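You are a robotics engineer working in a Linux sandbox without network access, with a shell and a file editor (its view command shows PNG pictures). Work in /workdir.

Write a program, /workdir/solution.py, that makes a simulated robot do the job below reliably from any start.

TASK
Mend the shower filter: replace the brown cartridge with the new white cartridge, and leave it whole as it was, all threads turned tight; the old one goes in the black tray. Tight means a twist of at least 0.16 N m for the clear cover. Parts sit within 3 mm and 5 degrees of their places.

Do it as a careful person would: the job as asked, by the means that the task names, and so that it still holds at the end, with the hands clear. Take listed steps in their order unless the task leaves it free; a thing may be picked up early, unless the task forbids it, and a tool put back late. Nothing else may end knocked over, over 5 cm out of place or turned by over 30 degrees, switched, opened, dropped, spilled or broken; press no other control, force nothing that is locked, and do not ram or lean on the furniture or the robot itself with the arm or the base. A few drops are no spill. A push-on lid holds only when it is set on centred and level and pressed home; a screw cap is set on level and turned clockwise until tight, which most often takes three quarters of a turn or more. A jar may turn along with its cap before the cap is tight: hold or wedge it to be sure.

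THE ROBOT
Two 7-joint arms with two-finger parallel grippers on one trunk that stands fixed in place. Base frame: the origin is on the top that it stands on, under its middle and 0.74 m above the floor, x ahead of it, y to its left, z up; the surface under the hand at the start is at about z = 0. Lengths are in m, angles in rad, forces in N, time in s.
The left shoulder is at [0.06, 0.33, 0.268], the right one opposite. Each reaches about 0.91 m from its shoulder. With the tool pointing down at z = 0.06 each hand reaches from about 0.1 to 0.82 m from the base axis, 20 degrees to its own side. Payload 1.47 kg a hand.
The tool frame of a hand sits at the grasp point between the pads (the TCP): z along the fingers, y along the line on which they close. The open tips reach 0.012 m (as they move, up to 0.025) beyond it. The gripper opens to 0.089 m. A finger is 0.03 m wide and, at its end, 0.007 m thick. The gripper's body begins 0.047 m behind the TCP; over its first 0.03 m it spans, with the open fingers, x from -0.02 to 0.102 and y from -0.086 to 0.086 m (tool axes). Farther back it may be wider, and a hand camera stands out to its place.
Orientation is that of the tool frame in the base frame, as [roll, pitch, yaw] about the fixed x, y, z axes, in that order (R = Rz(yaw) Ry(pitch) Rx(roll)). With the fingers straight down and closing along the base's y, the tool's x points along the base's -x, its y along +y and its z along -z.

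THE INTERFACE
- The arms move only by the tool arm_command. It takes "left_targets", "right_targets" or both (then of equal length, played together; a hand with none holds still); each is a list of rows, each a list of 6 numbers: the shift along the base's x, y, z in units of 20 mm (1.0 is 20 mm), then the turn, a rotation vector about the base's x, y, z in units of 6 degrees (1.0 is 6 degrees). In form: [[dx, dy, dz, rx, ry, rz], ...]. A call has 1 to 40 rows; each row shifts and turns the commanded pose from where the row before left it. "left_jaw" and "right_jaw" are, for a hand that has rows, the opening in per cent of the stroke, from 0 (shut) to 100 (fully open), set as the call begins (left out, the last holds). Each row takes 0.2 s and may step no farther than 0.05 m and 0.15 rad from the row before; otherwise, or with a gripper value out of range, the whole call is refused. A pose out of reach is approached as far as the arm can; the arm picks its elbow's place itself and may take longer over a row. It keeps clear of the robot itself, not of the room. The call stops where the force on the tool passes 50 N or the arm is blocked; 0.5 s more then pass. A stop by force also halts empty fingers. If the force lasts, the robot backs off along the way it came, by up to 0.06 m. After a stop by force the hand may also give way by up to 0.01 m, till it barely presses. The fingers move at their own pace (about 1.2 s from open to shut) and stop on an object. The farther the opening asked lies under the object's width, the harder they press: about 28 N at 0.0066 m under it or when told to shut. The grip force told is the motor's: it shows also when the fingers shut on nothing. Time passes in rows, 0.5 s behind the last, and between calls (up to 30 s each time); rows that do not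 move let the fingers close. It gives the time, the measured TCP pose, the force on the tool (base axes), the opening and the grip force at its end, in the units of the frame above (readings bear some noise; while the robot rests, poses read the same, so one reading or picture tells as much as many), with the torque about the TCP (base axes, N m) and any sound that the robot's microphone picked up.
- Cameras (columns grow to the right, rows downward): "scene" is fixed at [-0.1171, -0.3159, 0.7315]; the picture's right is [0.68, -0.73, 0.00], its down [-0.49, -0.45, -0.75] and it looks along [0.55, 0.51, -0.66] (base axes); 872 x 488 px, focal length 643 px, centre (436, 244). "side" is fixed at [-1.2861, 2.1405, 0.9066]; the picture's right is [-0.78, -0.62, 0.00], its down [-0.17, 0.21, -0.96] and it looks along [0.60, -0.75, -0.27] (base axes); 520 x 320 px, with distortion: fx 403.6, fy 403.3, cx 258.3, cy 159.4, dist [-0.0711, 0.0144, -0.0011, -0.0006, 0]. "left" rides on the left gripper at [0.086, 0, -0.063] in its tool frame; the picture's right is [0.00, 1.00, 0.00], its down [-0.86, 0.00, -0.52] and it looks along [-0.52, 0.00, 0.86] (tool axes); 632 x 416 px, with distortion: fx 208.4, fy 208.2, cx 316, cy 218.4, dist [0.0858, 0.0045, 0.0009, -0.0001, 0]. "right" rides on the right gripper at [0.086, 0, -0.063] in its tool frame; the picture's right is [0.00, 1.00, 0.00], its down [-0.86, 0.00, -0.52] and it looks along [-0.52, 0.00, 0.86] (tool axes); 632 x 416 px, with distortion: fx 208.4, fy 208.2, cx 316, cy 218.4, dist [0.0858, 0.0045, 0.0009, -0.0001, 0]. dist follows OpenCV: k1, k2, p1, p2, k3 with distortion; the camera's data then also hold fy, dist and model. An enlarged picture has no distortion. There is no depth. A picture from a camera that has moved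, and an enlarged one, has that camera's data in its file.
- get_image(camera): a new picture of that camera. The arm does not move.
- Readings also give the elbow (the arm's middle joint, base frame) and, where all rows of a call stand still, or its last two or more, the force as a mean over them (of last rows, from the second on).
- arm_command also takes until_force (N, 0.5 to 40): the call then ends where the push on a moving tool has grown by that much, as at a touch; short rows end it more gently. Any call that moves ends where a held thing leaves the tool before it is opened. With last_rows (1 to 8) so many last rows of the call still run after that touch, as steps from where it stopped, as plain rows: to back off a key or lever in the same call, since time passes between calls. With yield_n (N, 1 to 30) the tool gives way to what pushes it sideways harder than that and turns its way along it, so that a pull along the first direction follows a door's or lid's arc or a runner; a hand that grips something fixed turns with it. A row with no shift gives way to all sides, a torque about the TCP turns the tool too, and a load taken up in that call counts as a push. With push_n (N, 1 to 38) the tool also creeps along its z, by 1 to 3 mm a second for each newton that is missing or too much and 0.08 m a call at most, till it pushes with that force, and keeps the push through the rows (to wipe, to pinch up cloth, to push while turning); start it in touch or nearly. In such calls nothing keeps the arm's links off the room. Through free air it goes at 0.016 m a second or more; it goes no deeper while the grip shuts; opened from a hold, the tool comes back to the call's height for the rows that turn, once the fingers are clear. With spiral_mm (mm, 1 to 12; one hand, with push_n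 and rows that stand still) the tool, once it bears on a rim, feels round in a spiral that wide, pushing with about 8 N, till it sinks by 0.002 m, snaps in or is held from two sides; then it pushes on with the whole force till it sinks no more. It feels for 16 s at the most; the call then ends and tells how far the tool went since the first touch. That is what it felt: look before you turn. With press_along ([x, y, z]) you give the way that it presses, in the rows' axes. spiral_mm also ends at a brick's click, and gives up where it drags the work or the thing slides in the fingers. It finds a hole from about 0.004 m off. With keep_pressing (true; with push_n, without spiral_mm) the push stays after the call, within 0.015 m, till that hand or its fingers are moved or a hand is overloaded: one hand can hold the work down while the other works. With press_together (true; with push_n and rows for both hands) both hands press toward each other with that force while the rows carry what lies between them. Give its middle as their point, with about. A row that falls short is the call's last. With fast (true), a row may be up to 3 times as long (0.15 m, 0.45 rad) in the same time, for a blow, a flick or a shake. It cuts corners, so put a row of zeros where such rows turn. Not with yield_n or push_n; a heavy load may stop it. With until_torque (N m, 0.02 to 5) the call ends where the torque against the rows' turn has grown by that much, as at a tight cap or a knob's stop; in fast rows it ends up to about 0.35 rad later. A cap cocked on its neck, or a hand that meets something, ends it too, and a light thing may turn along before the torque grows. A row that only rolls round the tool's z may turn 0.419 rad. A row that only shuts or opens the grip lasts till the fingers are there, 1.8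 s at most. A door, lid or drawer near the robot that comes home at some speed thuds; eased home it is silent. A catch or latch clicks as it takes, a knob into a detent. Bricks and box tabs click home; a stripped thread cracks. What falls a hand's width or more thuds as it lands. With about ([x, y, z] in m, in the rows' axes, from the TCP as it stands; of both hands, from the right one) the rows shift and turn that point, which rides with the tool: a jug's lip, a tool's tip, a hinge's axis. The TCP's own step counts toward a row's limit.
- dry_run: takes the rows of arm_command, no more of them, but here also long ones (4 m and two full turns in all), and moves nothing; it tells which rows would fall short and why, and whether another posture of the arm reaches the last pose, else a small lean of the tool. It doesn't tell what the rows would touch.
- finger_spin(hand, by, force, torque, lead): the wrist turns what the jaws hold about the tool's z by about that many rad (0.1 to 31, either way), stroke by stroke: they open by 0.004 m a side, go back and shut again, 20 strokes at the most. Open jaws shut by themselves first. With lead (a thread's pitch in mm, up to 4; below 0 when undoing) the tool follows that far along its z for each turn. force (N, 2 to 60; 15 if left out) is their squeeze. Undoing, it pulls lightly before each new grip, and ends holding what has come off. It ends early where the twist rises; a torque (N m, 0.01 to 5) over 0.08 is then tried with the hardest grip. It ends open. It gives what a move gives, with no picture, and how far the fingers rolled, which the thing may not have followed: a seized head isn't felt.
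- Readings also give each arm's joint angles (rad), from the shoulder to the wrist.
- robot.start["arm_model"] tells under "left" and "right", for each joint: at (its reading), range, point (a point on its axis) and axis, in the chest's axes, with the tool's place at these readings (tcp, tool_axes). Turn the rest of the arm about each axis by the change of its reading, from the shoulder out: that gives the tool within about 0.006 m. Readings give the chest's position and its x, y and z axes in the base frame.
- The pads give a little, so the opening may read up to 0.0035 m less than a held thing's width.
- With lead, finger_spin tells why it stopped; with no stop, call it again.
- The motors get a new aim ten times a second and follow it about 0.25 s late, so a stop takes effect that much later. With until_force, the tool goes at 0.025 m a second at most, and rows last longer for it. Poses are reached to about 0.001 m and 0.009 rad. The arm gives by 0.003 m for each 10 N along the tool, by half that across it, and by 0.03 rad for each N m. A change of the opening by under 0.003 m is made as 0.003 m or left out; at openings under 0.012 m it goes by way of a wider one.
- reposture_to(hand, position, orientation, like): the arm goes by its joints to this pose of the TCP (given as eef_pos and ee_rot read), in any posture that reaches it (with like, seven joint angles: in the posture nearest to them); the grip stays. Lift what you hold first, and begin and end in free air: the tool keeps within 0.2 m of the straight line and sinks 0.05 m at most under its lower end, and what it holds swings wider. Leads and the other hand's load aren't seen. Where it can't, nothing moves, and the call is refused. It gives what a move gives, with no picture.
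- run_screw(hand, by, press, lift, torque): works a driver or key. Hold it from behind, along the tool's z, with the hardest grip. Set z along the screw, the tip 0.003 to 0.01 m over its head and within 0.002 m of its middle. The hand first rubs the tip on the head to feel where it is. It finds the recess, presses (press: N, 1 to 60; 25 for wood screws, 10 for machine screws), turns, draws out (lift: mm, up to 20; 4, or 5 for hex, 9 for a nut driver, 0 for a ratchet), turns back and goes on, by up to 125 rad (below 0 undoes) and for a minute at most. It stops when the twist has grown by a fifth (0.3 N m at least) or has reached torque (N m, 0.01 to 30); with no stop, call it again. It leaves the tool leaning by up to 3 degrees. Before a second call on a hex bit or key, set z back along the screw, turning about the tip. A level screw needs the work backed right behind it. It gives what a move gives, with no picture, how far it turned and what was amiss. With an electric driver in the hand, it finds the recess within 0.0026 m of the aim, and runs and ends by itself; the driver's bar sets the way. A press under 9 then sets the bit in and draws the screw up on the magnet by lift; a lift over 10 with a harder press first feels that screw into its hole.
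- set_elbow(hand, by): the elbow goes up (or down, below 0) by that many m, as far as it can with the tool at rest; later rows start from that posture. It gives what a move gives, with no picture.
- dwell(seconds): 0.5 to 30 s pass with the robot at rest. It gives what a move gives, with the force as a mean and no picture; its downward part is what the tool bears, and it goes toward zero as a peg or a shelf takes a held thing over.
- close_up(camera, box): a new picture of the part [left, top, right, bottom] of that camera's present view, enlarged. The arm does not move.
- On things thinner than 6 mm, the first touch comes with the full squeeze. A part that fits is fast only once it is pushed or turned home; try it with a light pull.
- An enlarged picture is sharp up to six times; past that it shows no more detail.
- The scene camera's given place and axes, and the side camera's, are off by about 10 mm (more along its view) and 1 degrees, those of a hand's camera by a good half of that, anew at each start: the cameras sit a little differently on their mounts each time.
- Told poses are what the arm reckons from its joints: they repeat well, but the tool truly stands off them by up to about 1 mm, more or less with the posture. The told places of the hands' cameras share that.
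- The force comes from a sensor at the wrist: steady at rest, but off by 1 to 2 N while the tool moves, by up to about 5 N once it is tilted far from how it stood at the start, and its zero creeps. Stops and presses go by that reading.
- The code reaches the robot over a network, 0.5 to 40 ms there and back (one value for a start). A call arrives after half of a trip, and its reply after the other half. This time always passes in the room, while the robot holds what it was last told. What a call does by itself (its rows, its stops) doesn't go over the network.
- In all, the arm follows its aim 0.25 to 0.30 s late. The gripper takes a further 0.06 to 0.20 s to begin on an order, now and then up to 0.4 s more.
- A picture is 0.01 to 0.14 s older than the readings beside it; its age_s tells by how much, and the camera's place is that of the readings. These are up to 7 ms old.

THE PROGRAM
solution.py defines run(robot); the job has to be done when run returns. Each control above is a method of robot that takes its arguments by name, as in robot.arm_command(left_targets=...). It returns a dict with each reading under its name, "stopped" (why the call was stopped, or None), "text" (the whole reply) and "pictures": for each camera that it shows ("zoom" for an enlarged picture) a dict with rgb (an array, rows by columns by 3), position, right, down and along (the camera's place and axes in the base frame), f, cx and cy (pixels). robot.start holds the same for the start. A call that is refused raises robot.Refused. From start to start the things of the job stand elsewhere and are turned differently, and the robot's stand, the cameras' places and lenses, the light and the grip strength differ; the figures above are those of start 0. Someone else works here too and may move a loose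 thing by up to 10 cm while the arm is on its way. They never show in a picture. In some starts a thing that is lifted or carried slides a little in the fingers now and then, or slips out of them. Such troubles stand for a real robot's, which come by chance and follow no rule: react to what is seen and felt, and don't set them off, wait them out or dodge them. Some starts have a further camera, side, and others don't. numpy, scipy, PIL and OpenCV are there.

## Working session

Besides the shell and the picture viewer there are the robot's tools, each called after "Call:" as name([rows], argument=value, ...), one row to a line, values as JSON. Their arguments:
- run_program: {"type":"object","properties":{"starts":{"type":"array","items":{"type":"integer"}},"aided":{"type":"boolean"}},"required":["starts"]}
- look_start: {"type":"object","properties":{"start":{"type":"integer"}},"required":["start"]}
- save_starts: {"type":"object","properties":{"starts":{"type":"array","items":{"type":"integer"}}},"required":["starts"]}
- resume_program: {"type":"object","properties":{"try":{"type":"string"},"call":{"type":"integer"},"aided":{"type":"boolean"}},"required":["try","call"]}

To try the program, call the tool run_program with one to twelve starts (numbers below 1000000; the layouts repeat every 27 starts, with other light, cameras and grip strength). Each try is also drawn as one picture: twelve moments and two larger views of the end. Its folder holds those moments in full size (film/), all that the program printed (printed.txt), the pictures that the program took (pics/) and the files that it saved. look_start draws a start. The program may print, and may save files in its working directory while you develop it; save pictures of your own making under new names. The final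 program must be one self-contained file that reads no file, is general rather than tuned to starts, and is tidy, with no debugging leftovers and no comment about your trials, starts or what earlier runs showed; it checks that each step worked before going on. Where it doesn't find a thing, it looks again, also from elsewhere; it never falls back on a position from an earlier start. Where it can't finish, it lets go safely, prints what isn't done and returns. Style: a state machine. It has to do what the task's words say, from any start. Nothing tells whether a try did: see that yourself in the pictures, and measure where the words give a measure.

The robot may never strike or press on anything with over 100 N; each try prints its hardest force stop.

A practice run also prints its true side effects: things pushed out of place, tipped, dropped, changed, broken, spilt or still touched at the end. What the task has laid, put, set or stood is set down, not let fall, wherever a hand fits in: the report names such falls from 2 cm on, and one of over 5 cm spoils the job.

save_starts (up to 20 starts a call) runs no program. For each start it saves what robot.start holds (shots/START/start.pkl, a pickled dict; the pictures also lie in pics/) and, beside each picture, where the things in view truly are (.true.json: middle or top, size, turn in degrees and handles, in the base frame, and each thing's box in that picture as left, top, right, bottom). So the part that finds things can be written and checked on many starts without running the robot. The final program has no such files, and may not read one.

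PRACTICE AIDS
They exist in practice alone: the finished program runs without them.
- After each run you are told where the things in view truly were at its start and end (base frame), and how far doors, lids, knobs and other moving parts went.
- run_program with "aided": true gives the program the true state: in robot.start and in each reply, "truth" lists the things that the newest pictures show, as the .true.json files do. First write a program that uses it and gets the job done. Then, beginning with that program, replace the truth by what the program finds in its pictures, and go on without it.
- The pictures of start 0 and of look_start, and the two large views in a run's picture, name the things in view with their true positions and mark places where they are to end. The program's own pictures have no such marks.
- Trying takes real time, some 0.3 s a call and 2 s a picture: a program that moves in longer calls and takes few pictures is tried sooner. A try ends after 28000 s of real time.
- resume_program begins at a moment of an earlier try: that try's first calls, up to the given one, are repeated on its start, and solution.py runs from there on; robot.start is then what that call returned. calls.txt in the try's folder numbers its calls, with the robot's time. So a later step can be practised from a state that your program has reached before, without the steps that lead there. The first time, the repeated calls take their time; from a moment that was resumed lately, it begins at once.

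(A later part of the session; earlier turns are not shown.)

Call:
run_program(starts=[8124,8125,8126,8127,8128,8129,8130,8131,8132,8133,8134,8135], aided=false)

```text
start 8124: the program ran to its end; ended at 665 s after 456 calls; force stops 0; side effects: none; picture: runs/069_start8124/film.png
truly, at the start (base frame, m): shower filter body middle [0.232, 0.117, 0.024], turned -111.0 degrees; white cartridge middle [0.232, 0.264, 0.054], turned -89.0 degrees; steel sieve middle [0.232, 0.117, 0.087], turned -111.0 degrees; red seal middle [0.232, 0.117, 0.097], turned -111.0 degrees; clear cover middle [0.232, 0.117, 0.078], turned -111.0 degrees; brown cartridge middle [0.232, 0.117, 0.061], turned -111.0 degrees; black tray top [0.221, -0.052, 0.005], turned -80.0 degrees; shower filter leaflet middle [0.551, 0.095, 0.133], turned -98.0 degrees; black tray middle [0.221, -0.052, 0.011], turned -80.0 degrees; spares tray middle [0.261, 0.31, 0.008], turned -89.0 degrees
truly, at the end (base frame, m): shower filter body middle [0.236, 0.107, 0.024], turned -111.0 degrees; white cartridge middle [0.236, 0.107, 0.061], turned -172.0 degrees; steel sieve middle [0.237, 0.107, 0.087], turned -53.0 degrees; red seal middle [0.237, 0.106, 0.097], turned 113.0 degrees; clear cover middle [0.236, 0.107, 0.078], turned -12.0 degrees; brown cartridge middle [0.219, -0.051, 0.054], turned -33.0 degrees; black tray top [0.221, -0.052, 0.005], turned -80.0 degrees; spares tray middle [0.261, 0.31, 0.008], turned -89.0 degrees; toy boat middle [0.2, 0.65, 0.018], turned -20.0 degrees
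Done: the cartridge is replaced and the cover tightened with at least 0.19 N m.

start 8125: the program ran to its end; ended at 771 s after 501 calls; force stops 0; side effects: none; picture: runs/069_start8125/film.png
truly, at the start (base frame, m): shower filter body middle [0.231, 0.117, 0.024], turned -41.0 degrees; white cartridge middle [0.291, 0.301, 0.054], turned -82.0 degrees; steel sieve middle [0.231, 0.117, 0.087], turned -41.0 degrees; clear cover middle [0.231, 0.117, 0.078], turned -41.0 degrees; brown cartridge middle [0.231, 0.117, 0.061], turned -41.0 degrees; black tray top [0.28, -0.052, 0.005], turned -118.0 degrees; shower filter leaflet middle [0.595, 0.216, 0.133], turned -85.0 degrees; spares tray middle [0.314, 0.349, 0.008], turned -82.0 degrees; black tray middle [0.28, -0.052, 0.011], turned -118.0 degrees; toy boat middle [0.25, 0.7, 0.018], turned -20.0 degrees
truly, at the end (base frame, m): shower filter body middle [0.239, 0.111, 0.024], turned -41.0 degrees; white cartridge middle [0.238, 0.111, 0.061], turned 161.0 degrees; steel sieve middle [0.238, 0.111, 0.087], turned 14.0 degrees; red seal middle [0.237, 0.111, 0.097], turned 104.0 degrees; clear cover middle [0.239, 0.111, 0.078], turned 50.0 degrees; brown cartridge middle [0.289, -0.055, 0.054], turned -179.0 degrees; black tray top [0.28, -0.052, 0.005], turned -118.0 degrees; spares tray middle [0.314, 0.349, 0.008], turned -82.0 degrees; toy boat middle [0.25, 0.7, 0.018], turned -20.0 degrees
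pick: the left hand has no proper grip on the sieve
tighten: the cover does not get tight
Done: the cartridge is replaced and the cover tightened with at least 0.18 N m.

start 8126: the program ran to its end; ended at 682 s after 462 calls; force stops 0; side effects: none; picture: runs/069_start8126/film.png
truly, at the start (base frame, m): shower filter body middle [0.202, 0.118, 0.024], turned -81.0 degrees; white cartridge middle [0.25, 0.275, 0.054], turned -90.0 degrees; steel sieve middle [0.202, 0.118, 0.087], turned -81.0 degrees; red seal middle [0.202, 0.118, 0.097], turned -81.0 degrees; clear cover middle [0.202, 0.118, 0.078], turned -81.0 degrees; brown cartridge middle [0.202, 0.118, 0.061], turned -81.0 degrees; black tray top [0.288, -0.111, 0.005], turned -102.0 degrees; shower filter leaflet middle [0.538, 0.197, 0.133], turned -97.0 degrees; spares tray middle [0.28, 0.32, 0.008], turned -90.0 degrees; black tray middle [0.288, -0.111, 0.011], turned -102.0 degrees
truly, at the end (base frame, m): shower filter body middle [0.205, 0.104, 0.024], turned -82.0 degrees; white cartridge middle [0.205, 0.104, 0.061], turned -163.0 degrees; steel sieve middle [0.205, 0.103, 0.087], turned -136.0 degrees; red seal middle [0.205, 0.103, 0.097], turned 57.0 degrees; clear cover middle [0.205, 0.104, 0.078], turned 0.0 degrees; brown cartridge middle [0.289, -0.111, 0.054], turned 111.0 degrees; black tray top [0.288, -0.111, 0.005], turned -102.0 degrees; spares tray middle [0.28, 0.32, 0.008], turned -90.0 degrees; toy boat middle [0.2, 0.65, 0.018], turned -20.0 degrees
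Done: the cartridge is replaced and the cover tightened with at least 0.19 N m.

start 8127: the program ran to its end; ended at 652 s after 444 calls; force stops 0; side effects: none; picture: runs/069_start8127/film.png
truly, at the start (base frame, m): shower filter body middle [0.373, 0.172, 0.024], turned -86.0 degrees; white cartridge middle [0.29, 0.33, 0.054], turned -84.0 degrees; steel sieve middle [0.373, 0.172, 0.087], turned -86.0 degrees; red seal middle [0.373, 0.172, 0.097], turned -86.0 degrees; clear cover middle [0.373, 0.172, 0.078], turned -86.0 degrees; brown cartridge middle [0.373, 0.172, 0.061], turned -86.0 degrees; black tray top [0.348, -0.063, 0.005], turned -57.0 degrees; spares tray middle [0.316, 0.377, 0.008], turned -84.0 degrees; shower filter leaflet middle [0.598, 0.224, 0.133], turned -89.0 degrees; black tray middle [0.348, -0.063, 0.011], turned -57.0 degrees; toy boat middle [0.25, 0.7, 0.018], turned -20.0 degrees
truly, at the end (base frame, m): shower filter body middle [0.384, 0.165, 0.024], turned -86.0 degrees; white cartridge middle [0.384, 0.165, 0.061], turned -172.0 degrees; steel sieve middle [0.383, 0.165, 0.087], turned 133.0 degrees; red seal middle [0.384, 0.164, 0.097], turned 139.0 degrees; clear cover middle [0.384, 0.165, 0.078], turned 32.0 degrees; brown cartridge middle [0.35, -0.068, 0.054], turned 161.0 degrees; black tray top [0.348, -0.063, 0.005], turned -57.0 degrees; spares tray middle [0.316, 0.377, 0.008], turned -84.0 degrees; toy boat middle [0.25, 0.7, 0.018], turned -20.0 degrees
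Done: the cartridge is replaced and the cover tightened with at least 0.23 N m.

start 8128: the program ran to its end; ended at 837 s after 591 calls; force stops 0; side effects: none; picture: runs/069_start8128/film.png
truly, at the start (base frame, m): shower filter body middle [0.551, -0.084, 0.024], turned 95.0 degrees; white cartridge middle [0.465, -0.217, 0.054], turned 91.0 degrees; steel sieve middle [0.551, -0.084, 0.087], turned 95.0 degrees; red seal middle [0.551, -0.084, 0.097], turned 95.0 degrees; clear cover middle [0.551, -0.084, 0.078], turned 95.0 degrees; brown cartridge middle [0.551, -0.084, 0.061], turned 95.0 degrees; black tray top [0.458, 0.118, 0.005], turned 50.0 degrees; shower filter leaflet middle [0.188, 0.018, 0.133], turned 91.0 degrees; spares tray middle [0.436, -0.263, 0.008], turned 91.0 degrees; black tray middle [0.458, 0.118, 0.011], turned 50.0 degrees
truly, at the end (base frame, m): shower filter body middle [0.552, -0.082, 0.024], turned 96.0 degrees; white cartridge middle [0.552, -0.081, 0.061], turned 95.0 degrees; steel sieve middle [0.553, -0.08, 0.087], turned -23.0 degrees; red seal middle [0.553, -0.08, 0.097], turned -144.0 degrees; clear cover middle [0.552, -0.082, 0.078], turned -118.0 degrees; brown cartridge middle [0.458, 0.119, 0.054], turned 93.0 degrees; black tray top [0.458, 0.118, 0.005], turned 50.0 degrees; toy boat middle [0.5, -0.6, 0.018], turned 160.0 degrees; spares tray middle [0.436, -0.263, 0.008], turned 91.0 degrees
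pull: the brown cartridge slipped from the fingers
Done: the cartridge is replaced and the cover tightened with at least 0.19 N m.

start 8129: the program ran to its end; ended at 658 s after 435 calls; force stops 0; side effects: none; picture: runs/069_start8129/film.png
truly, at the start (base frame, m): shower filter body middle [0.346, 0.134, 0.024], turned -95.0 degrees; white cartridge middle [0.241, 0.279, 0.054], turned -90.0 degrees; steel sieve middle [0.346, 0.134, 0.087], turned -95.0 degrees; red seal middle [0.346, 0.134, 0.097], turned -95.0 degrees; clear cover middle [0.346, 0.134, 0.078], turned -95.0 degrees; brown cartridge middle [0.346, 0.134, 0.061], turned -95.0 degrees; black tray top [0.212, -0.059, 0.005], turned -76.0 degrees; shower filter leaflet middle [0.537, 0.023, 0.133], turned -85.0 degrees; spares tray middle [0.271, 0.324, 0.008], turned -90.0 degrees; black tray middle [0.212, -0.059, 0.011], turned -76.0 degrees
truly, at the end (base frame, m): shower filter body middle [0.352, 0.125, 0.024], turned -90.0 degrees; white cartridge middle [0.351, 0.125, 0.061], turned 59.0 degrees; steel sieve middle [0.351, 0.125, 0.087], turned -179.0 degrees; red seal middle [0.351, 0.125, 0.097], turned -80.0 degrees; clear cover middle [0.352, 0.125, 0.078], turned 28.0 degrees; brown cartridge middle [0.208, -0.059, 0.054], turned 167.0 degrees; black tray top [0.212, -0.059, 0.005], turned -76.0 degrees; spares tray middle [0.271, 0.324, 0.008], turned -90.0 degrees; toy boat middle [0.2, 0.65, 0.018], turned -20.0 degrees
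Done: the cartridge is replaced and the cover tightened with at least 0.28 N m.

start 8130: the program ran to its end; ended at 645 s after 425 calls; force stops 0; side effects: none; picture: runs/069_start8130/film.png
truly, at the start (base frame, m): shower filter body middle [0.223, 0.12, 0.024], turned -95.0 degrees; white cartridge middle [0.234, 0.265, 0.054], turned -94.0 degrees; steel sieve middle [0.223, 0.12, 0.087], turned -95.0 degrees; red seal middle [0.223, 0.12, 0.097], turned -95.0 degrees; clear cover middle [0.223, 0.12, 0.078], turned -95.0 degrees; brown cartridge middle [0.223, 0.12, 0.061], turned -95.0 degrees; black tray top [0.257, -0.085, 0.005], turned -95.0 degrees; shower filter leaflet middle [0.552, 0.143, 0.133], turned -101.0 degrees; spares tray middle [0.267, 0.309, 0.008], turned -94.0 degrees; black tray middle [0.257, -0.085, 0.011], turned -95.0 degrees; toy boat middle [0.2, 0.65, 0.018], turned -20.0 degrees
truly, at the end (base frame, m): shower filter body middle [0.227, 0.11, 0.024], turned -90.0 degrees; white cartridge middle [0.226, 0.11, 0.061], turned -158.0 degrees; steel sieve middle [0.226, 0.11, 0.087], turned 91.0 degrees; red seal middle [0.226, 0.11, 0.097], turned 64.0 degrees; clear cover middle [0.227, 0.11, 0.078], turned 35.0 degrees; brown cartridge middle [0.255, -0.086, 0.054], turned 109.0 degrees; black tray top [0.257, -0.085, 0.005], turned -95.0 degrees; spares tray middle [0.267, 0.309, 0.008], turned -94.0 degrees; toy boat middle [0.2, 0.65, 0.018], turned -20.0 degrees
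Done: the cartridge is replaced and the cover tightened with at least 0.22 N m.

start 8131: the program ran to its end; ended at 645 s after 436 calls; force stops 0; side effects: none; picture: runs/069_start8131/film.png
truly, at the start (base frame, m): shower filter body middle [0.296, 0.112, 0.024], turned -69.0 degrees; white cartridge middle [0.246, 0.266, 0.054], turned -87.0 degrees; steel sieve middle [0.296, 0.112, 0.087], turned -69.0 degrees; red seal middle [0.296, 0.112, 0.097], turned -69.0 degrees; clear cover middle [0.296, 0.112, 0.078], turned -69.0 degrees; brown cartridge middle [0.296, 0.112, 0.061], turned -69.0 degrees; black tray top [0.231, -0.105, 0.005], turned -77.0 degrees; shower filter leaflet middle [0.548, 0.14, 0.133], turned -100.0 degrees; spares tray middle [0.274, 0.312, 0.008], turned -87.0 degrees; black tray middle [0.231, -0.105, 0.011], turned -77.0 degrees
truly, at the end (base frame, m): shower filter body middle [0.298, 0.107, 0.024], turned -70.0 degrees; white cartridge middle [0.298, 0.107, 0.061], turned -179.0 degrees; steel sieve middle [0.298, 0.107, 0.087], turned -80.0 degrees; red seal middle [0.298, 0.107, 0.097], turned 161.0 degrees; clear cover middle [0.298, 0.107, 0.078], turned 31.0 degrees; brown cartridge middle [0.232, -0.105, 0.054], turned -132.0 degrees; black tray top [0.231, -0.105, 0.005], turned -77.0 degrees; spares tray middle [0.274, 0.312, 0.008], turned -87.0 degrees; toy boat middle [0.2, 0.65, 0.018], turned -20.0 degrees
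Done: the cartridge is replaced and the cover tightened with at least 0.23 N m.

start 8132: the program ran to its end; ended at 755 s after 535 calls; force stops 0; side effects: none; picture: runs/069_start8132/film.png
truly, at the start (base frame, m): shower filter body middle [0.2, 0.045, 0.024], turned -119.0 degrees; white cartridge middle [0.29, 0.189, 0.054], turned -84.0 degrees; steel sieve middle [0.2, 0.045, 0.087], turned -119.0 degrees; red seal middle [0.2, 0.045, 0.097], turned -119.0 degrees; clear cover middle [0.2, 0.045, 0.078], turned -119.0 degrees; brown cartridge middle [0.2, 0.045, 0.061], turned -119.0 degrees; black tray top [0.306, -0.107, 0.005], turned -89.0 degrees; black tray middle [0.306, -0.107, 0.011], turned -89.0 degrees; shower filter leaflet middle [0.595, 0.005, 0.133], turned -83.0 degrees; spares tray middle [0.315, 0.237, 0.008], turned -84.0 degrees
truly, at the end (base frame, m): shower filter body middle [0.21, 0.036, 0.024], turned -120.0 degrees; white cartridge middle [0.21, 0.036, 0.061], turned -152.0 degrees; steel sieve middle [0.21, 0.036, 0.087], turned 18.0 degrees; red seal middle [0.21, 0.036, 0.097], turned 59.0 degrees; clear cover middle [0.21, 0.036, 0.078], turned -41.0 degrees; brown cartridge middle [0.304, -0.102, 0.054], turned 56.0 degrees; black tray top [0.306, -0.107, 0.005], turned -89.0 degrees; toy boat middle [0.25, 0.6, 0.018], turned -20.0 degrees; spares tray middle [0.315, 0.237, 0.008], turned -84.0 degrees
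park: the seal slipped from the fingers
pick: the left hand has no proper grip on the sieve
tighten: the cover does not get tight
Done: the cartridge is replaced and the cover tightened with at least 0.25 N m.

start 8133: the program ran to its end; ended at 680 s after 461 calls; force stops 1, the hardest at 50 N; side effects: none; picture: runs/069_start8133/film.png
truly, at the start (base frame, m): shower filter body middle [0.31, 0.095, 0.024], turned -74.0 degrees; white cartridge middle [0.243, 0.267, 0.054], turned -86.0 degrees; steel sieve middle [0.31, 0.095, 0.087], turned -74.0 degrees; clear cover middle [0.31, 0.095, 0.078], turned -74.0 degrees; brown cartridge middle [0.31, 0.095, 0.061], turned -74.0 degrees; black tray top [0.26, -0.075, 0.005], turned -62.0 degrees; shower filter leaflet middle [0.538, 0.122, 0.133], turned -85.0 degrees; spares tray middle [0.27, 0.314, 0.008], turned -86.0 degrees; black tray middle [0.26, -0.075, 0.011], turned -62.0 degrees
truly, at the end (base frame, m): shower filter body middle [0.32, 0.083, 0.024], turned -74.0 degrees; white cartridge middle [0.319, 0.083, 0.061], turned 56.0 degrees; steel sieve middle [0.319, 0.083, 0.087], turned 142.0 degrees; red seal middle [0.319, 0.083, 0.097], turned -101.0 degrees; clear cover middle [0.32, 0.083, 0.078], turned 16.0 degrees; brown cartridge middle [0.265, -0.081, 0.054], turned 154.0 degrees; black tray top [0.26, -0.075, 0.005], turned -62.0 degrees; spares tray middle [0.27, 0.314, 0.008], turned -86.0 degrees; toy boat middle [0.2, 0.65, 0.018], turned -20.0 degrees
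pick: the left hand has no proper grip on the seal
Done: the cartridge is replaced and the cover tightened with at least 0.22 N m.

start 8134: the program ran to its end; ended at 697 s after 483 calls; force stops 0; side effects: none; picture: runs/069_start8134/film.png
truly, at the start (base frame, m): shower filter body middle [0.297, 0.176, 0.024], turned -47.0 degrees; white cartridge middle [0.284, 0.332, 0.054], turned -94.0 degrees; steel sieve middle [0.297, 0.176, 0.087], turned -47.0 degrees; red seal middle [0.297, 0.176, 0.097], turned -47.0 degrees; clear cover middle [0.297, 0.176, 0.078], turned -47.0 degrees; brown cartridge middle [0.297, 0.176, 0.061], turned -47.0 degrees; black tray top [0.281, -0.075, 0.005], turned -99.0 degrees; shower filter leaflet middle [0.598, 0.169, 0.133], turned -83.0 degrees; spares tray middle [0.317, 0.375, 0.008], turned -94.0 degrees; black tray middle [0.281, -0.075, 0.011], turned -99.0 degrees; toy boat middle [0.25, 0.7, 0.018], turned -20.0 degrees
truly, at the end (base frame, m): shower filter body middle [0.305, 0.172, 0.024], turned -48.0 degrees; white cartridge middle [0.306, 0.172, 0.061], turned 172.0 degrees; steel sieve middle [0.306, 0.171, 0.087], turned -108.0 degrees; red seal middle [0.305, 0.171, 0.097], turned -62.0 degrees; clear cover middle [0.305, 0.172, 0.078], turned 57.0 degrees; brown cartridge middle [0.28, -0.077, 0.054], turned -173.0 degrees; black tray top [0.281, -0.075, 0.005], turned -99.0 degrees; spares tray middle [0.317, 0.375, 0.008], turned -94.0 degrees; toy boat middle [0.25, 0.7, 0.018], turned -20.0 degrees
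tighten: the cover does not get tight
Done: the cartridge is replaced and the cover tightened with at least 0.22 N m.

start 8135: the program ran to its end; ended at 670 s after 454 calls; force stops 0; side effects: none; picture: runs/069_start8135/film.png
truly, at the start (base frame, m): shower filter body middle [0.381, 0.186, 0.024], turned -139.0 degrees; white cartridge middle [0.287, 0.337, 0.054], turned -95.0 degrees; steel sieve middle [0.381, 0.186, 0.087], turned -139.0 degrees; red seal middle [0.381, 0.186, 0.097], turned -139.0 degrees; clear cover middle [0.381, 0.186, 0.078], turned -139.0 degrees; brown cartridge middle [0.381, 0.186, 0.061], turned -139.0 degrees; black tray top [0.28, -0.059, 0.005], turned -107.0 degrees; shower filter leaflet middle [0.593, 0.181, 0.133], turned -101.0 degrees; black tray middle [0.28, -0.059, 0.011], turned -107.0 degrees; spares tray middle [0.321, 0.379, 0.008], turned -95.0 degrees; toy boat middle [0.25, 0.7, 0.018], turned -20.0 degrees
truly, at the end (base frame, m): shower filter body middle [0.398, 0.173, 0.024], turned -139.0 degrees; white cartridge middle [0.398, 0.173, 0.061], turned -163.0 degrees; steel sieve middle [0.398, 0.173, 0.087], turned -87.0 degrees; red seal middle [0.397, 0.172, 0.097], turned 93.0 degrees; clear cover middle [0.398, 0.173, 0.078], turned -28.0 degrees; brown cartridge middle [0.281, -0.063, 0.054], turned 119.0 degrees; black tray top [0.28, -0.059, 0.005], turned -107.0 degrees; spares tray middle [0.321, 0.379, 0.008], turned -95.0 degrees; toy boat middle [0.25, 0.7, 0.018], turned -20.0 degrees
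Done: the cartridge is replaced and the cover tightened with at least 0.24 N m.
```

View /workdir/runs/069_start8132/film.png

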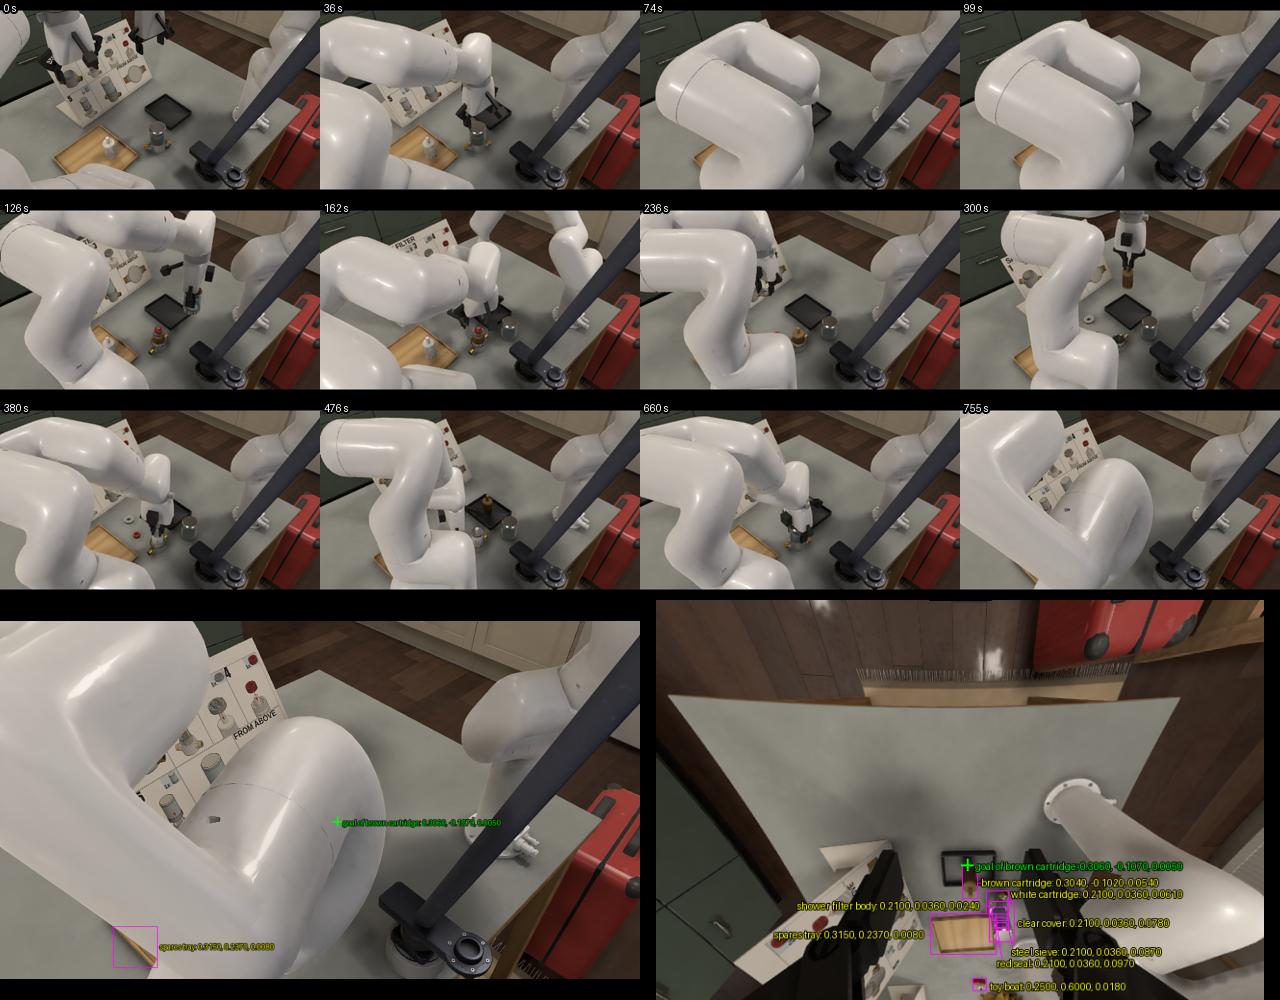

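View /workdir/runs/069_start8128/film.png

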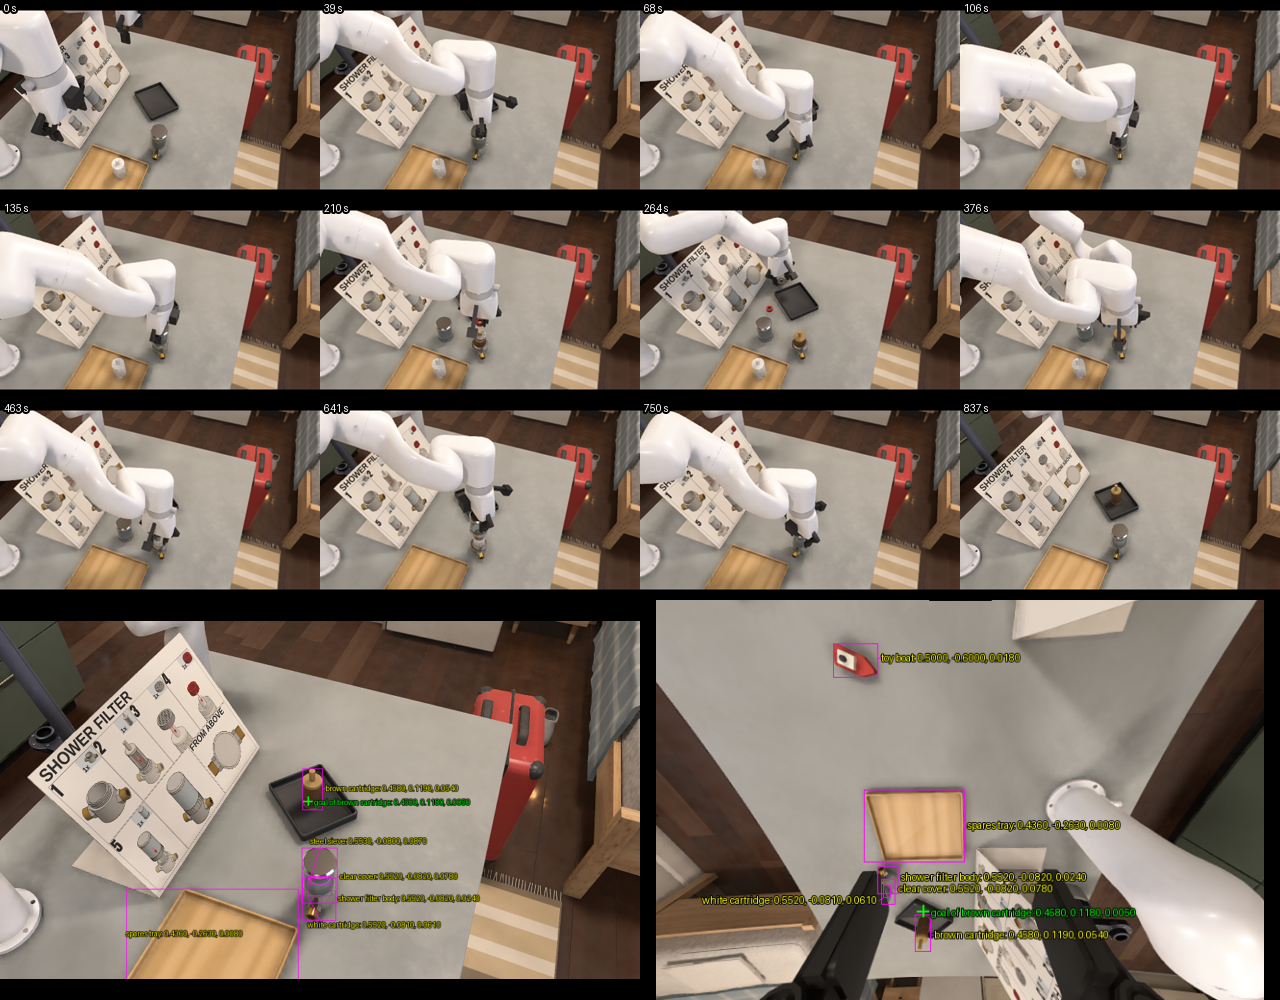

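```bash
cd /workdir; n=$(grep -n "^class State\|^class Step\|(Enum)" solution.py | head -1 | cut -d: -f1); sed -n "$((n-15)),$((n+480))p" solution.py
```

```text
LOOKOUT = 0.36            # height at which the hands pass over the leaflet
LOOKOUTS = [(0.27, 0.2, 0), (0.45, 0.2, 180), (0.36, 0.3, -90), (0.36, 0.12, -135),
            (0.52, 0.3, -120), (0.22, 0.3, -45)]  # x, y and heading of the left hand
LAYING_LEANS = -70 * DEG, 42 * DEG  # at which the hand can lay a part on the table
DRAWN = 0.022             # how far one stroke of the finger tips moves a part
COVER_OPENING = 0.08
THREAD = 3 * 2 * np.pi    # turn of the cover from free to seated
THREAD_RISE = 0.009
THREAD_DRAG = 0.13        # the most that the thread's friction adds to the twist under a firm push
HEAVY = 2.5               # more than any part weighs, and less than the filter's body
TIGHT, AIMED_TWIST = 0.16, 0.21
FIRM_PUSH, LIGHT_PUSH = 36, 10  # the table's friction under these holds the body still
MOST_STEPS = 150


class State(Enum):
    SURVEY = auto()
    DECIDE = auto()
    CALIBRATE = auto()
    LOOSEN = auto()
    UNSCREW = auto()
    PULL = auto()
    PICK = auto()
    DRAW = auto()
    PARK = auto()
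    DISCARD = auto()
    FIT = auto()
    PRESS = auto()
    SCREW = auto()
    TIGHTEN = auto()
    CHECK = auto()
    ALIGN = auto()
    RECOVER = auto()
    SEARCH = auto()
    FINISH = auto()
    DONE = auto()


def grip_poses(thing, heading, lean=0.0, cant=0.0, like=None):
    """Tool poses over a part, with the part lifted, and at the part.

    The hand may be canted about the part's axis, and may grip it like another kind.
    """
    part, axis = PARTS[like or thing.kind], thing.axes[:, 2]
    axes, up = turn(axis, cant) @ hand_axes(heading, lean), turn(axis, cant) @ Z
    athwart = axes[:, 2] - (axes[:, 2] @ axis) * axis
    tips = thing.foot + axis * min(part.grip_at + 0.015 * norm(athwart), part.height - 0.006) + 0.004 * athwart
    tcp = tips - axes[:, 2] * tip_reach(part.grip_width)
    return [(tcp + rise, axes) for rise in (up * max(CRUISE - tips[2], 0.04), Z * (CRUISE - thing.bottom), 0)]


def grip_angles(thing):
    """The headings, leans and cants of the hand at which a loose part may be gripped."""
    leans = (0, -10, 10) if thing.kind in RINGS else (0, -10, 10, -20, 20, -35)
    leans = leans if thing.tilt < 0.1 else range(-55, 30, 5)
    if np.sin(thing.tilt) < 0.1:
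        return np.array(list(product(range(-180, 180, 10), leans, [0]))) * DEG
    return np.array(list(product((0, 180), leans, (0, -15, 15) if thing.fallen else [0]))) * DEG + X * thing.pointing


def grip_styles(thing):
    """Like which kinds a loose part may be gripped, each with the opening for it.

    A fallen cartridge is taken by its stem like the old one, or by its drum like the new one.
    """
    likes = (OLD, NEW) if thing.fallen and thing.kind in (OLD, NEW) else [thing.kind]
    return [(like, PARTS[like].grip_width + (0.014 if thing.fallen else 0.022)) for like in likes]


def righting_lean(axis):
    """The lean of the hand that turns an axis, given in tool axes, upward."""
    return np.arctan2(-axis[0], -axis[2])


def placing_lean(kind, lean):
    """The nearest lean that keeps the hand off the table, and whether a part set down with it ends upright."""
    low, high, play = np.array((-56, 36, 24) if kind in RINGS else (-76, 52, 15)) * DEG
    nearest = np.clip(lean, low, high)
    return nearest, abs(lean - nearest) < play


def place_poses(load, spot, heading, lying=False):
    """Tool poses that hold a load beside a spot, over it and on it: upright, or else lying."""
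    lean = righting_lean(load.axes[:, 2])
    nearest, stands = placing_lean(load.kind, lean)
    upright = stands and not lying
    flat = min(wrap(lean - np.pi / 2), wrap(lean + np.pi / 2), key=lambda flat: abs(flat - np.mean(LAYING_LEANS)))
    axes = hand_axes(heading, nearest if upright else np.clip(flat, *LAYING_LEANS))
    held, over = load.moved(0, axes), at_height(spot, CRUISE)
    base = at_height(held.foot if upright else held.middle, held.bottom)
    return [(point - base, axes) for point in (over + 0.025 * turn(Z, heading) @ X, over, spot)]


def hold_poses(foot, kind, heading, dip):
    """The helper's way in from the side to what it grips while a part is pulled."""
    height, width = HOLDS[kind]
    axes = hand_axes(heading, dip - np.pi / 2)
    tcp = at_height(foot, height) + axes[:, 2] * (0.008 - tip_reach(width))
    aside = tcp - 0.05 * axes[:, 2]
    return [(aside + 0.1 * Z - 0.04 * axes[:, 2], axes), (aside, axes), (tcp, axes)]


def turn_from_seat(cover):
    """How far a cover is undone, going by its height."""
    return THREAD * min((cover.foot[2] - PARTS[COVER].seat) / THREAD_RISE, 1)


class Job:
    """The state machine; each state is the method of its name and returns the next state."""

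    def __init__(self, robot):
        readings = dict(robot.start)
        self.arms = [Arm(robot, side, readings) for side in ("left", "right")]
        self.arm, self.worker = self.arms[0], None
        self.scene = Scene(self.arms)
        self.things, self.stack = self.scene.things, self.scene.stack
        self.planner = Planner(self.arms, self.things)
        self.part = None     # the part in work
        self.lost = None     # the thing to search for
        self.seated = True   # whether the top part of the stack is known to be home
        self.afresh = False  # whether the part in work is to be put down and taken anew
        self.twist = 0.0     # with which the cover was tightened
        self.facing = 0.0    # the heading of the filter's ports before the work
        self.discarded = self.checked = False
        self.visits, self.setbacks = Counter(), Counter()

    def run(self):
        state = State.SURVEY
        while state is not State.DONE:
            self.visits[state] += 1
            try:
                state = getattr(self, state.name.lower())()
            except (Stuck, self.arm.robot.Refused) as trouble:
                print(f"{state.name.lower()}: {trouble}")
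                state = self.set_back(state, trouble)
        print(self.report())

    def set_back(self, state, trouble):
        if state is State.FINISH:
            return State.DONE
        self.setbacks[state, self.part] += 1
        count = self.setbacks[state, self.part]
        if isinstance(trouble, Lost):
            self.lost, self.afresh = trouble.thing.kind, False
            self.things[self.lost] = trouble.thing
        elif isinstance(trouble, NoWay):
            self.worker = self.helper if self.worker and count % 2 == 0 else self.worker
            self.afresh |= state is State.DISCARD
        elif state in (State.PICK, State.PULL) and count == 3 and not self.arm.load:
            self.lost, self.afresh = self.part, False
            self.unmount(self.part)
        elif state in (State.FIT, State.PRESS, State.SCREW):
            self.afresh = count % 2 == 0
        return State.RECOVER if count <= (1 if state in (State.SURVEY, State.SEARCH) else 5) else State.FINISH

    def report(self):
        if self.checked:
            return f"Done: the cartridge is replaced and the cover tightened with at least {self.twist:.2f} N m."
        left = [f"the {name} is not fitted" for name in ORDER if name not in self.stack or NEW not in self.stack]
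        left += [] if self.scrapped() else [f"the {OLD} is not in the {SCRAP}"]
        left += [] if self.twist >= TIGHT else [f"the {COVER} is not tightened"]
        return "Not done: " + "; ".join(left or ["the result is not confirmed"]) + "."

    def scrapped(self):
        return OLD in self.things and OLD not in self.stack and self.things[SCRAP].covers(self.things[OLD].middle)

    def turn_back(self):
        """The turn that restores the filter's heading; its two ports look alike, and tightening drags it clockwise."""
        likely = 25 * DEG
        return likely + wrap(2 * (self.facing - bearing(self.things[BODY].axes[:, 0]) - likely)) / 2

    def astray(self, name):
        """Whether a loose part has to be moved before the work goes on."""
        thing = self.things[name]
        if name == OLD:  # one that has fallen into its tray is still set down there properly
            return not self.scrapped() or not self.discarded and self.setbacks[State.PICK, OLD] < 2
        gap = self.things[BODY].distance(at_height(thing.middle, 0.02)) - PARTS[name].radius
        return thing.fallen or gap < 0.012 or self.things[SCRAP].covers(thing.middle)

    # States.

    def survey(self):
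        """Find the things from above and share out the work between the hands."""
        for arm in self.arms:
            arm.rise(max(LOOKOUT - arm.tcp[2], 0.0))
        views = []
        for x, y, heading in LOOKOUTS:
            for arm in self.arms:
                with suppress(NoWay):
                    self.look_from(arm, np.array([x, y * arm.outward, LOOKOUT]), heading * DEG * arm.outward)
                views.append(self.scene.look(arm))
            missing = self.scene.discover(views) if len(views) > 2 else BODY
            if not missing:
                self.arm = self.worker = min(self.arms, key=lambda arm: norm(self.things[NEW].foot - arm.shoulder))
                self.facing = bearing(self.things[BODY].axes[:, 0])
                self.stand_by(self.helper)
                return State.DECIDE
        raise Stuck(f"the {missing} is nowhere to be seen")

    def decide(self):
        """Choose the next step, its part and its hand from where the parts are."""
        if self.visits[State.DECIDE] > MOST_STEPS:
            return State.FINISH
        if self.lost:
            return State.SEARCH
        wanted = ORDER[min(len(self.stack), 3)]
        if self.arm.load:
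            self.part = self.arm.load.kind
            if self.part == OLD:
                return State.DISCARD if self.reaches(self.arm, SCRAP) and not self.afresh else State.PARK
            ready = self.part == wanted and self.scrapped() and self.arm is self.worker and not self.afresh
            return State.FIT if ready else State.PARK
        strays = [name for name in (*ORDER, OLD) if name not in self.stack and self.astray(name)]
        if strays:
            self.part, state = strays[0], State.PICK
        elif OLD in self.stack or self.afresh and not self.seated:
            self.part = self.stack[-1]
            state = {COVER: State.LOOSEN if self.seated else State.UNSCREW, SIEVE: State.PICK}.get(self.part, State.PULL)
        elif not self.seated:
            self.part = self.stack[-1]
            state = State.SCREW if self.part == COVER else State.PRESS
        else:
            self.part = wanted
            state = State.PICK if wanted not in self.stack else State.TIGHTEN if self.twist < TIGHT else State.CHECK
        self.use(self.hand_for(self.part))
        if not self.arm.calibrated:
            return State.CALIBRATE
        if state is State.PICK and self.visits[State.DRAW] < 10 and self.way_out(self.part).any():
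            return State.DRAW
        return state

    def calibrate(self):
        """Find how the camera sits on the hand by viewing the filter from three sides."""
        arm, sightings = self.arm, []
        inward, turns = bearing(arm.shoulder - self.things[BODY].foot), np.linspace(-0.6, 0.6, 5)
        for side in np.array([2.0, 0, -2.0]) * np.copysign(1, wrap(arm.heading - inward)):
            options = [[(at_height(self.things[BODY].foot, 0.17), hand_axes(inward + side + by))] for by in turns]
            with suppress(NoWay):
                self.planner.travel(arm, self.planner.plans(arm, options, rolls=1, bias=5 * np.abs(turns), gap=0.015))
                sightings.append(self.scene.locate(arm, BODY))
        if len(sightings) < 2:
            raise NoWay("the hand cannot get round the filter")
        self.scene.calibrate(arm, sightings)
        if not self.visits[State.LOOSEN]:
            headings = np.unwrap([2 * bearing(sighting.seen.axes[:, 0]) for sighting in sightings]) / 2
            self.facing = np.median(headings)
        return State.DECIDE

    def loosen(self):
        """Break the cover loose while pressing the filter onto the table."""
        arm = self.arm
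        self.clamp_cover(self.sweep()[0])
        for step in range(12):
            arm.spin(5 * DEG, 0.045, push_n=FIRM_PUSH, keep_pressing=True)
            if step >= 3 and -arm.twist < 0.15:
                arm.ease()
                return State.UNSCREW
        arm.ease()
        arm.spin(-60 * DEG, 0.1)
        raise Stuck("the filter turns along with its cover")

    def unscrew(self):
        """Turn the cover until it lifts off without the filter's weight."""
        arm, (low, high) = self.arm, self.sweep()
        if not self.seated:
            self.take_cover(low)
        undone = turn_from_seat(self.things[COVER])
        while undone < 2 * THREAD:
            self.regrip(low, undone)
            arm.spin(high - low, push_n=LIGHT_PUSH)
            arm.ease()
            undone += high - low
            if undone > THREAD + 1.0:
                standing = arm.tcp
                arm.rise(0.008, pace=0.004)
                arm.rest(3)
                if arm.weight < HEAVY:
                    self.scene.shift(BODY, at_height(standing - self.things[BODY].foot, 0))
                    self.things[COVER].foot = at_height(arm.tcp, PARTS[COVER].seat + THREAD_RISE + 0.008)
                    self.lift(COVER)
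                    return State.DECIDE
                arm.feel(standing - 0.004 * Z, 3.0, pace=0.002)
        raise Stuck("the cover does not come off")

    def pull(self):
        """Pull the top part out of its push fit while the helper holds what is under it."""
        arm, helper, name, like = self.arm, self.helper, self.part, PULLED_LIKE[self.part]
        for _ in range(3):
            planned = self.things[BODY].foot
            heading, dip, lean = self.team_up(name)
            if norm(self.scene.locate(arm, name).group[0].foot - planned) < 0.012:
                break
            self.stand_by(helper)
        else:
            raise Stuck("the filter does not stay in one place")
        helper.jaw(HOLDS[like][1] + 0.022)
        for tcp, axes in hold_poses(self.things[BODY].foot, like, heading, dip)[1:]:
            if not helper.feel(tcp, 6.0, axes):
                raise Stuck("the helper meets something on its way")
        helper.grip(HOLDS[like][1], BODY)
        sighting = self.scene.sight(arm, self.scene.group(name))
        if sighting.fit > CLEAR:
            self.scene.note(sighting.group)
        arm.spread(PARTS[like].grip_width + 0.022)
        self.grasp(name, heading, lean, like=like)
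        self.lift(name, helped=True)
        self.withdraw(helper)
        return State.DECIDE

    def pick(self):
        """Take up a loose part."""
        name, thing = self.part, self.things[self.part]
        styles = [style for style in grip_styles(thing) if self.can_grip(thing, *style)] or grip_styles(thing)
        like, opening = styles[self.setbacks[State.PICK, name] % len(styles)]
        angles = grip_angles(thing)

        def grips():
            return angles + X * (self.things[name].pointing - thing.pointing) * (np.sin(thing.tilt) > 0.1)

        # The fingers should be as nearly along the part's axis as there is room for.
        slants = np.array([righting_lean(thing.axes[:, 2] @ hand_axes(heading, lean)) for heading, lean, _ in angles])
        _, stands = placing_lean(name, slants)
        index = self.approach(name, lambda: [grip_poses(self.things[name], *grip, like) for grip in grips()], opening,
                              bias=8 * (np.abs(slants) + ~stands) + 3 * (angles[:, 2] != 0),
                              rolls=48 if np.sin(thing.tilt) > 0.1 else 12)
        self.afresh |= thing.fallen and name != OLD
        self.grasp(name, *grips()[index], like)
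        self.lift(name)
        return State.DECIDE

    def draw(self):
        """Roll or slide a low part into the open with the finger tips, so that there is room to grip it."""
        arm, name, way = self.arm, self.part, self.way_out(self.part)
        rolls = abs(np.cross(self.things[name].axes[:, 2], way)[2]) > 0.7
        starts = list(product((-0.008, 0, 0.008), bearing(way) + HEADINGS[::18 if rolls else 9]))

        def poses(ahead, heading):
            thing = self.things[name]
            tips = at_height(thing.foot + thing.axes[:, 2] * min(PARTS[name].height, DRUM) / 2 + ahead * way, 0)
            return [(tips + Z * (height + tip_reach(0.012)), hand_axes(heading)) for height in (CRUISE, thing.top)]

        ahead, heading = starts[self.approach(name, lambda: [poses(*start) for start in starts], 0.012,
                                              bias=[500 * abs(start[0] + 0.008 * rolls) for start in starts])]
        over, (tcp, _) = poses(ahead, heading)
        arm.settle(*over)
        if arm.feel(tcp - 0.012 * Z, 3.0):
            raise Lost(self.things[name], "is not under the fingers")
        shift = way * (DRAWN - rolls * (ahead + 0.008))  # a rolling part goes half as far as the fingers
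        arm.glide(arm.tcp + shift * (1 + rolls), pace=0.003, push_n=4)
        self.back_off(arm)
        self.scene.shift(name, shift)
        self.view_from_above(name)
        return State.DECIDE

    def park(self):
        """Put the held part on a free spot near the filter."""
        for _ in range(3):
            plans, spots = self.parking()
            plan = self.planner.travel(self.arm, plans)
            self.scene.review(self.arm)
            if self.room_at(spots[plan.option]) > -0.01:
                self.set_down(spots[plan.option])
                return State.DECIDE
        raise Stuck(f"there is no room for the {self.part}")

    def discard(self):
        """Put the old cartridge in the black tray."""
        self.view_from_above(SCRAP)
        spot, ways = self.things[SCRAP].foot + Z * TRAY_FLOOR, list(product(HEADINGS, (False, True)))
        self.go_over(SCRAP, [place_poses(self.arm.load, spot, *way) for way in ways],
                     bias=[20 * lying for _, lying in ways])
        self.set_down(spot)
        self.discarded = True
        return State.DECIDE

    def fit(self):
        """Lower the held part onto the filter until it is engaged."""
        arm, name, part = self.arm, self.part, PARTS[self.part]

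        def poses(height, heading):
            return place_poses(arm.load, at_height(self.scene.carrier(name).axis_at(part.mouth), height), heading)

        heading = HEADINGS[self.approach(BODY, lambda: [poses(part.seat, h) for h in HEADINGS])]
        self.scene.inspect(arm)
        arm.settle(*poses(part.mouth + 0.008, heading)[-1], within=0.0005)
        home = poses(part.seat, heading)[-1][0]
        engaged = {COVER: part.seat + THREAD_RISE + 0.002, SEAL: part.mouth + 0.002}.get(name, part.mouth - 0.003)
        arm.feel(home, 3.0, pace=0.002)
        if arm.carried().foot[2] > engaged:
            arm.rest(4, push_n=LIGHT_PUSH, spiral_mm=4, press_along=[0, 0, -1])
            arm.ease()
        if arm.carried().foot[2] < engaged:
            arm.bear(home[2], PUSH_FITS.get(name, 4))
            arm.ease()
        self.scene.inspect(arm)
        height = arm.carried().foot[2]
        if height > engaged:
            raise Stuck(f"the {name} does not go on")
        self.release()
        self.scene.mount(name, {SIEVE: part.seat, COVER: part.seat + THREAD_RISE}.get(name, height))
        self.seated = False
        return State.DECIDE

    def press(self):
        """Press the top part home with the finger tips and check its height."""
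        name = self.part
        self.approach(name, lambda: [grip_poses(self.things[name], h) for h in HEADINGS],
                      bias=np.abs(wrap(HEADINGS - self.arm.heading - self.setbacks[State.PRESS, name] * np.pi / 2)))
        self.touch_top(name, firmly=name in PUSH_FITS)
        return State.DECIDE

    def screw(self):
        """Turn the cover down until the twist rises at the end of its thread."""
        arm, (low, high) = self.arm, self.sweep()
        self.take_cover(high)
        undone = turn_from_seat(self.things[COVER])
        for _ in range(25):
            stopped = not arm.spin(low - high, push_n=LIGHT_PUSH, until_torque=0.07)
            arm.ease()
            undone -= (high - low) / 2 - wrap(arm.heading - (low + high) / 2)
            if undone < (1.0 if stopped else -THREAD / 2):
                break
            self.regrip(high, undone)
        self.let_cover_go()
        self.touch_top(COVER)
        return State.DECIDE

    def tighten(self):
        """Turn the seated cover until the wrist has twice felt the aimed twist."""
        arm, (low, high) = self.arm, self.sweep()
        self.clamp_cover(min(high, (low + high) / 2 + 0.7))
        place, twists = arm.tcp, [0.0, 0.0]
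        while len(twists) < 22 and twists[-2] < AIMED_TWIST:
            step = np.r_[at_height(place - arm.tcp, 0), -0.07 * Z] / 2
            arm.rows([step, step, np.zeros(6)], push_n=FIRM_PUSH, keep_pressing=True)
            twists = sorted([*twists, arm.twist - THREAD_DRAG])
        arm.ease()
        self.let_cover_go()
        self.twist, self.seated = twists[-2], twists[-2] > 0
        if self.twist < TIGHT:
            raise Stuck("the cover does not get tight")
        return State.DECIDE

    def check(self):
        """See that the old cartridge is in its tray and the filter stands closed."""
        for name in (OLD, BODY):
            self.use(self.worker if name == BODY else self.hand_for(name))
            self.view_from_above(name)
        self.checked = self.scrapped()
        if not self.checked:
            return State.DECIDE
        return State.ALIGN if abs(self.turn_back()) > 15 * DEG and self.visits[State.ALIGN] < 2 else State.FINISH

    def align(self):
        """Turn the closed filter back to how it stood; without a push it follows its cover freely."""
        low, high = self.sweep()
        by = np.clip(self.turn_back(), low - high, high - low)
        self.take_cover((low + high - by) / 2)
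        self.arm.ease()
        self.arm.spin(by, 0.06, until_torque=TIGHT / 2)
        self.let_cover_go()
        return State.CHECK

    def recover(self):
        """Get both hands free and up after a setback."""
        self.back_off(self.arm)
        if not self.worker:
            return State.SURVEY
        self.withdraw(self.planner.other(self.arm))
        return State.DECIDE

    def search(self):
        """Look for a lost thing from its last place, and then from farther and farther round it."""
        name, last = self.lost, self.things[self.lost]
        places = [(last.middle, self.arm.heading + by) for by in (0, 2)]
        places += [(spot, 2.0 * i) for i, spot in enumerate(sorted(grid(WORKPLACE[0], (0.22, 0.44), 0.21),
                                                                   key=lambda spot: norm(spot - last.middle)))]
        rounds = []
        for spot, heading in places:
            for by in (0, 2.1, 4.2):  # what one view shows is checked from two more sides
                with suppress(NoWay):
                    self.use(self.arm if norm((spot - self.arm.shoulder)[:2]) < REACH else self.planner.other(self.arm))
                    self.look_from(self.arm, at_height(spot, 0.22), heading + by, or_higher=(0.07, 0.14))
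                    self.arm.spread(self.arm.opening if self.arm.load else STROKE)
                    rounds.append(self.scene.seek(self.arm, name))
                    if by == 0 and not rounds[-1]:
                        break
                    spot = rounds[-1][0].thing.middle if by == 0 else spot
            if self.scene.conclude(rounds, needed=1 if self.setbacks[State.SEARCH, self.part] else 2):
                self.lost, self.seated = None, self.seated and name not in self.stack
                return State.DECIDE
        raise Stuck(f"the {name} is nowhere to be seen")

    def finish(self):
        """Put down what is held and take the hands away."""
        self.back_off(self.arm)
```

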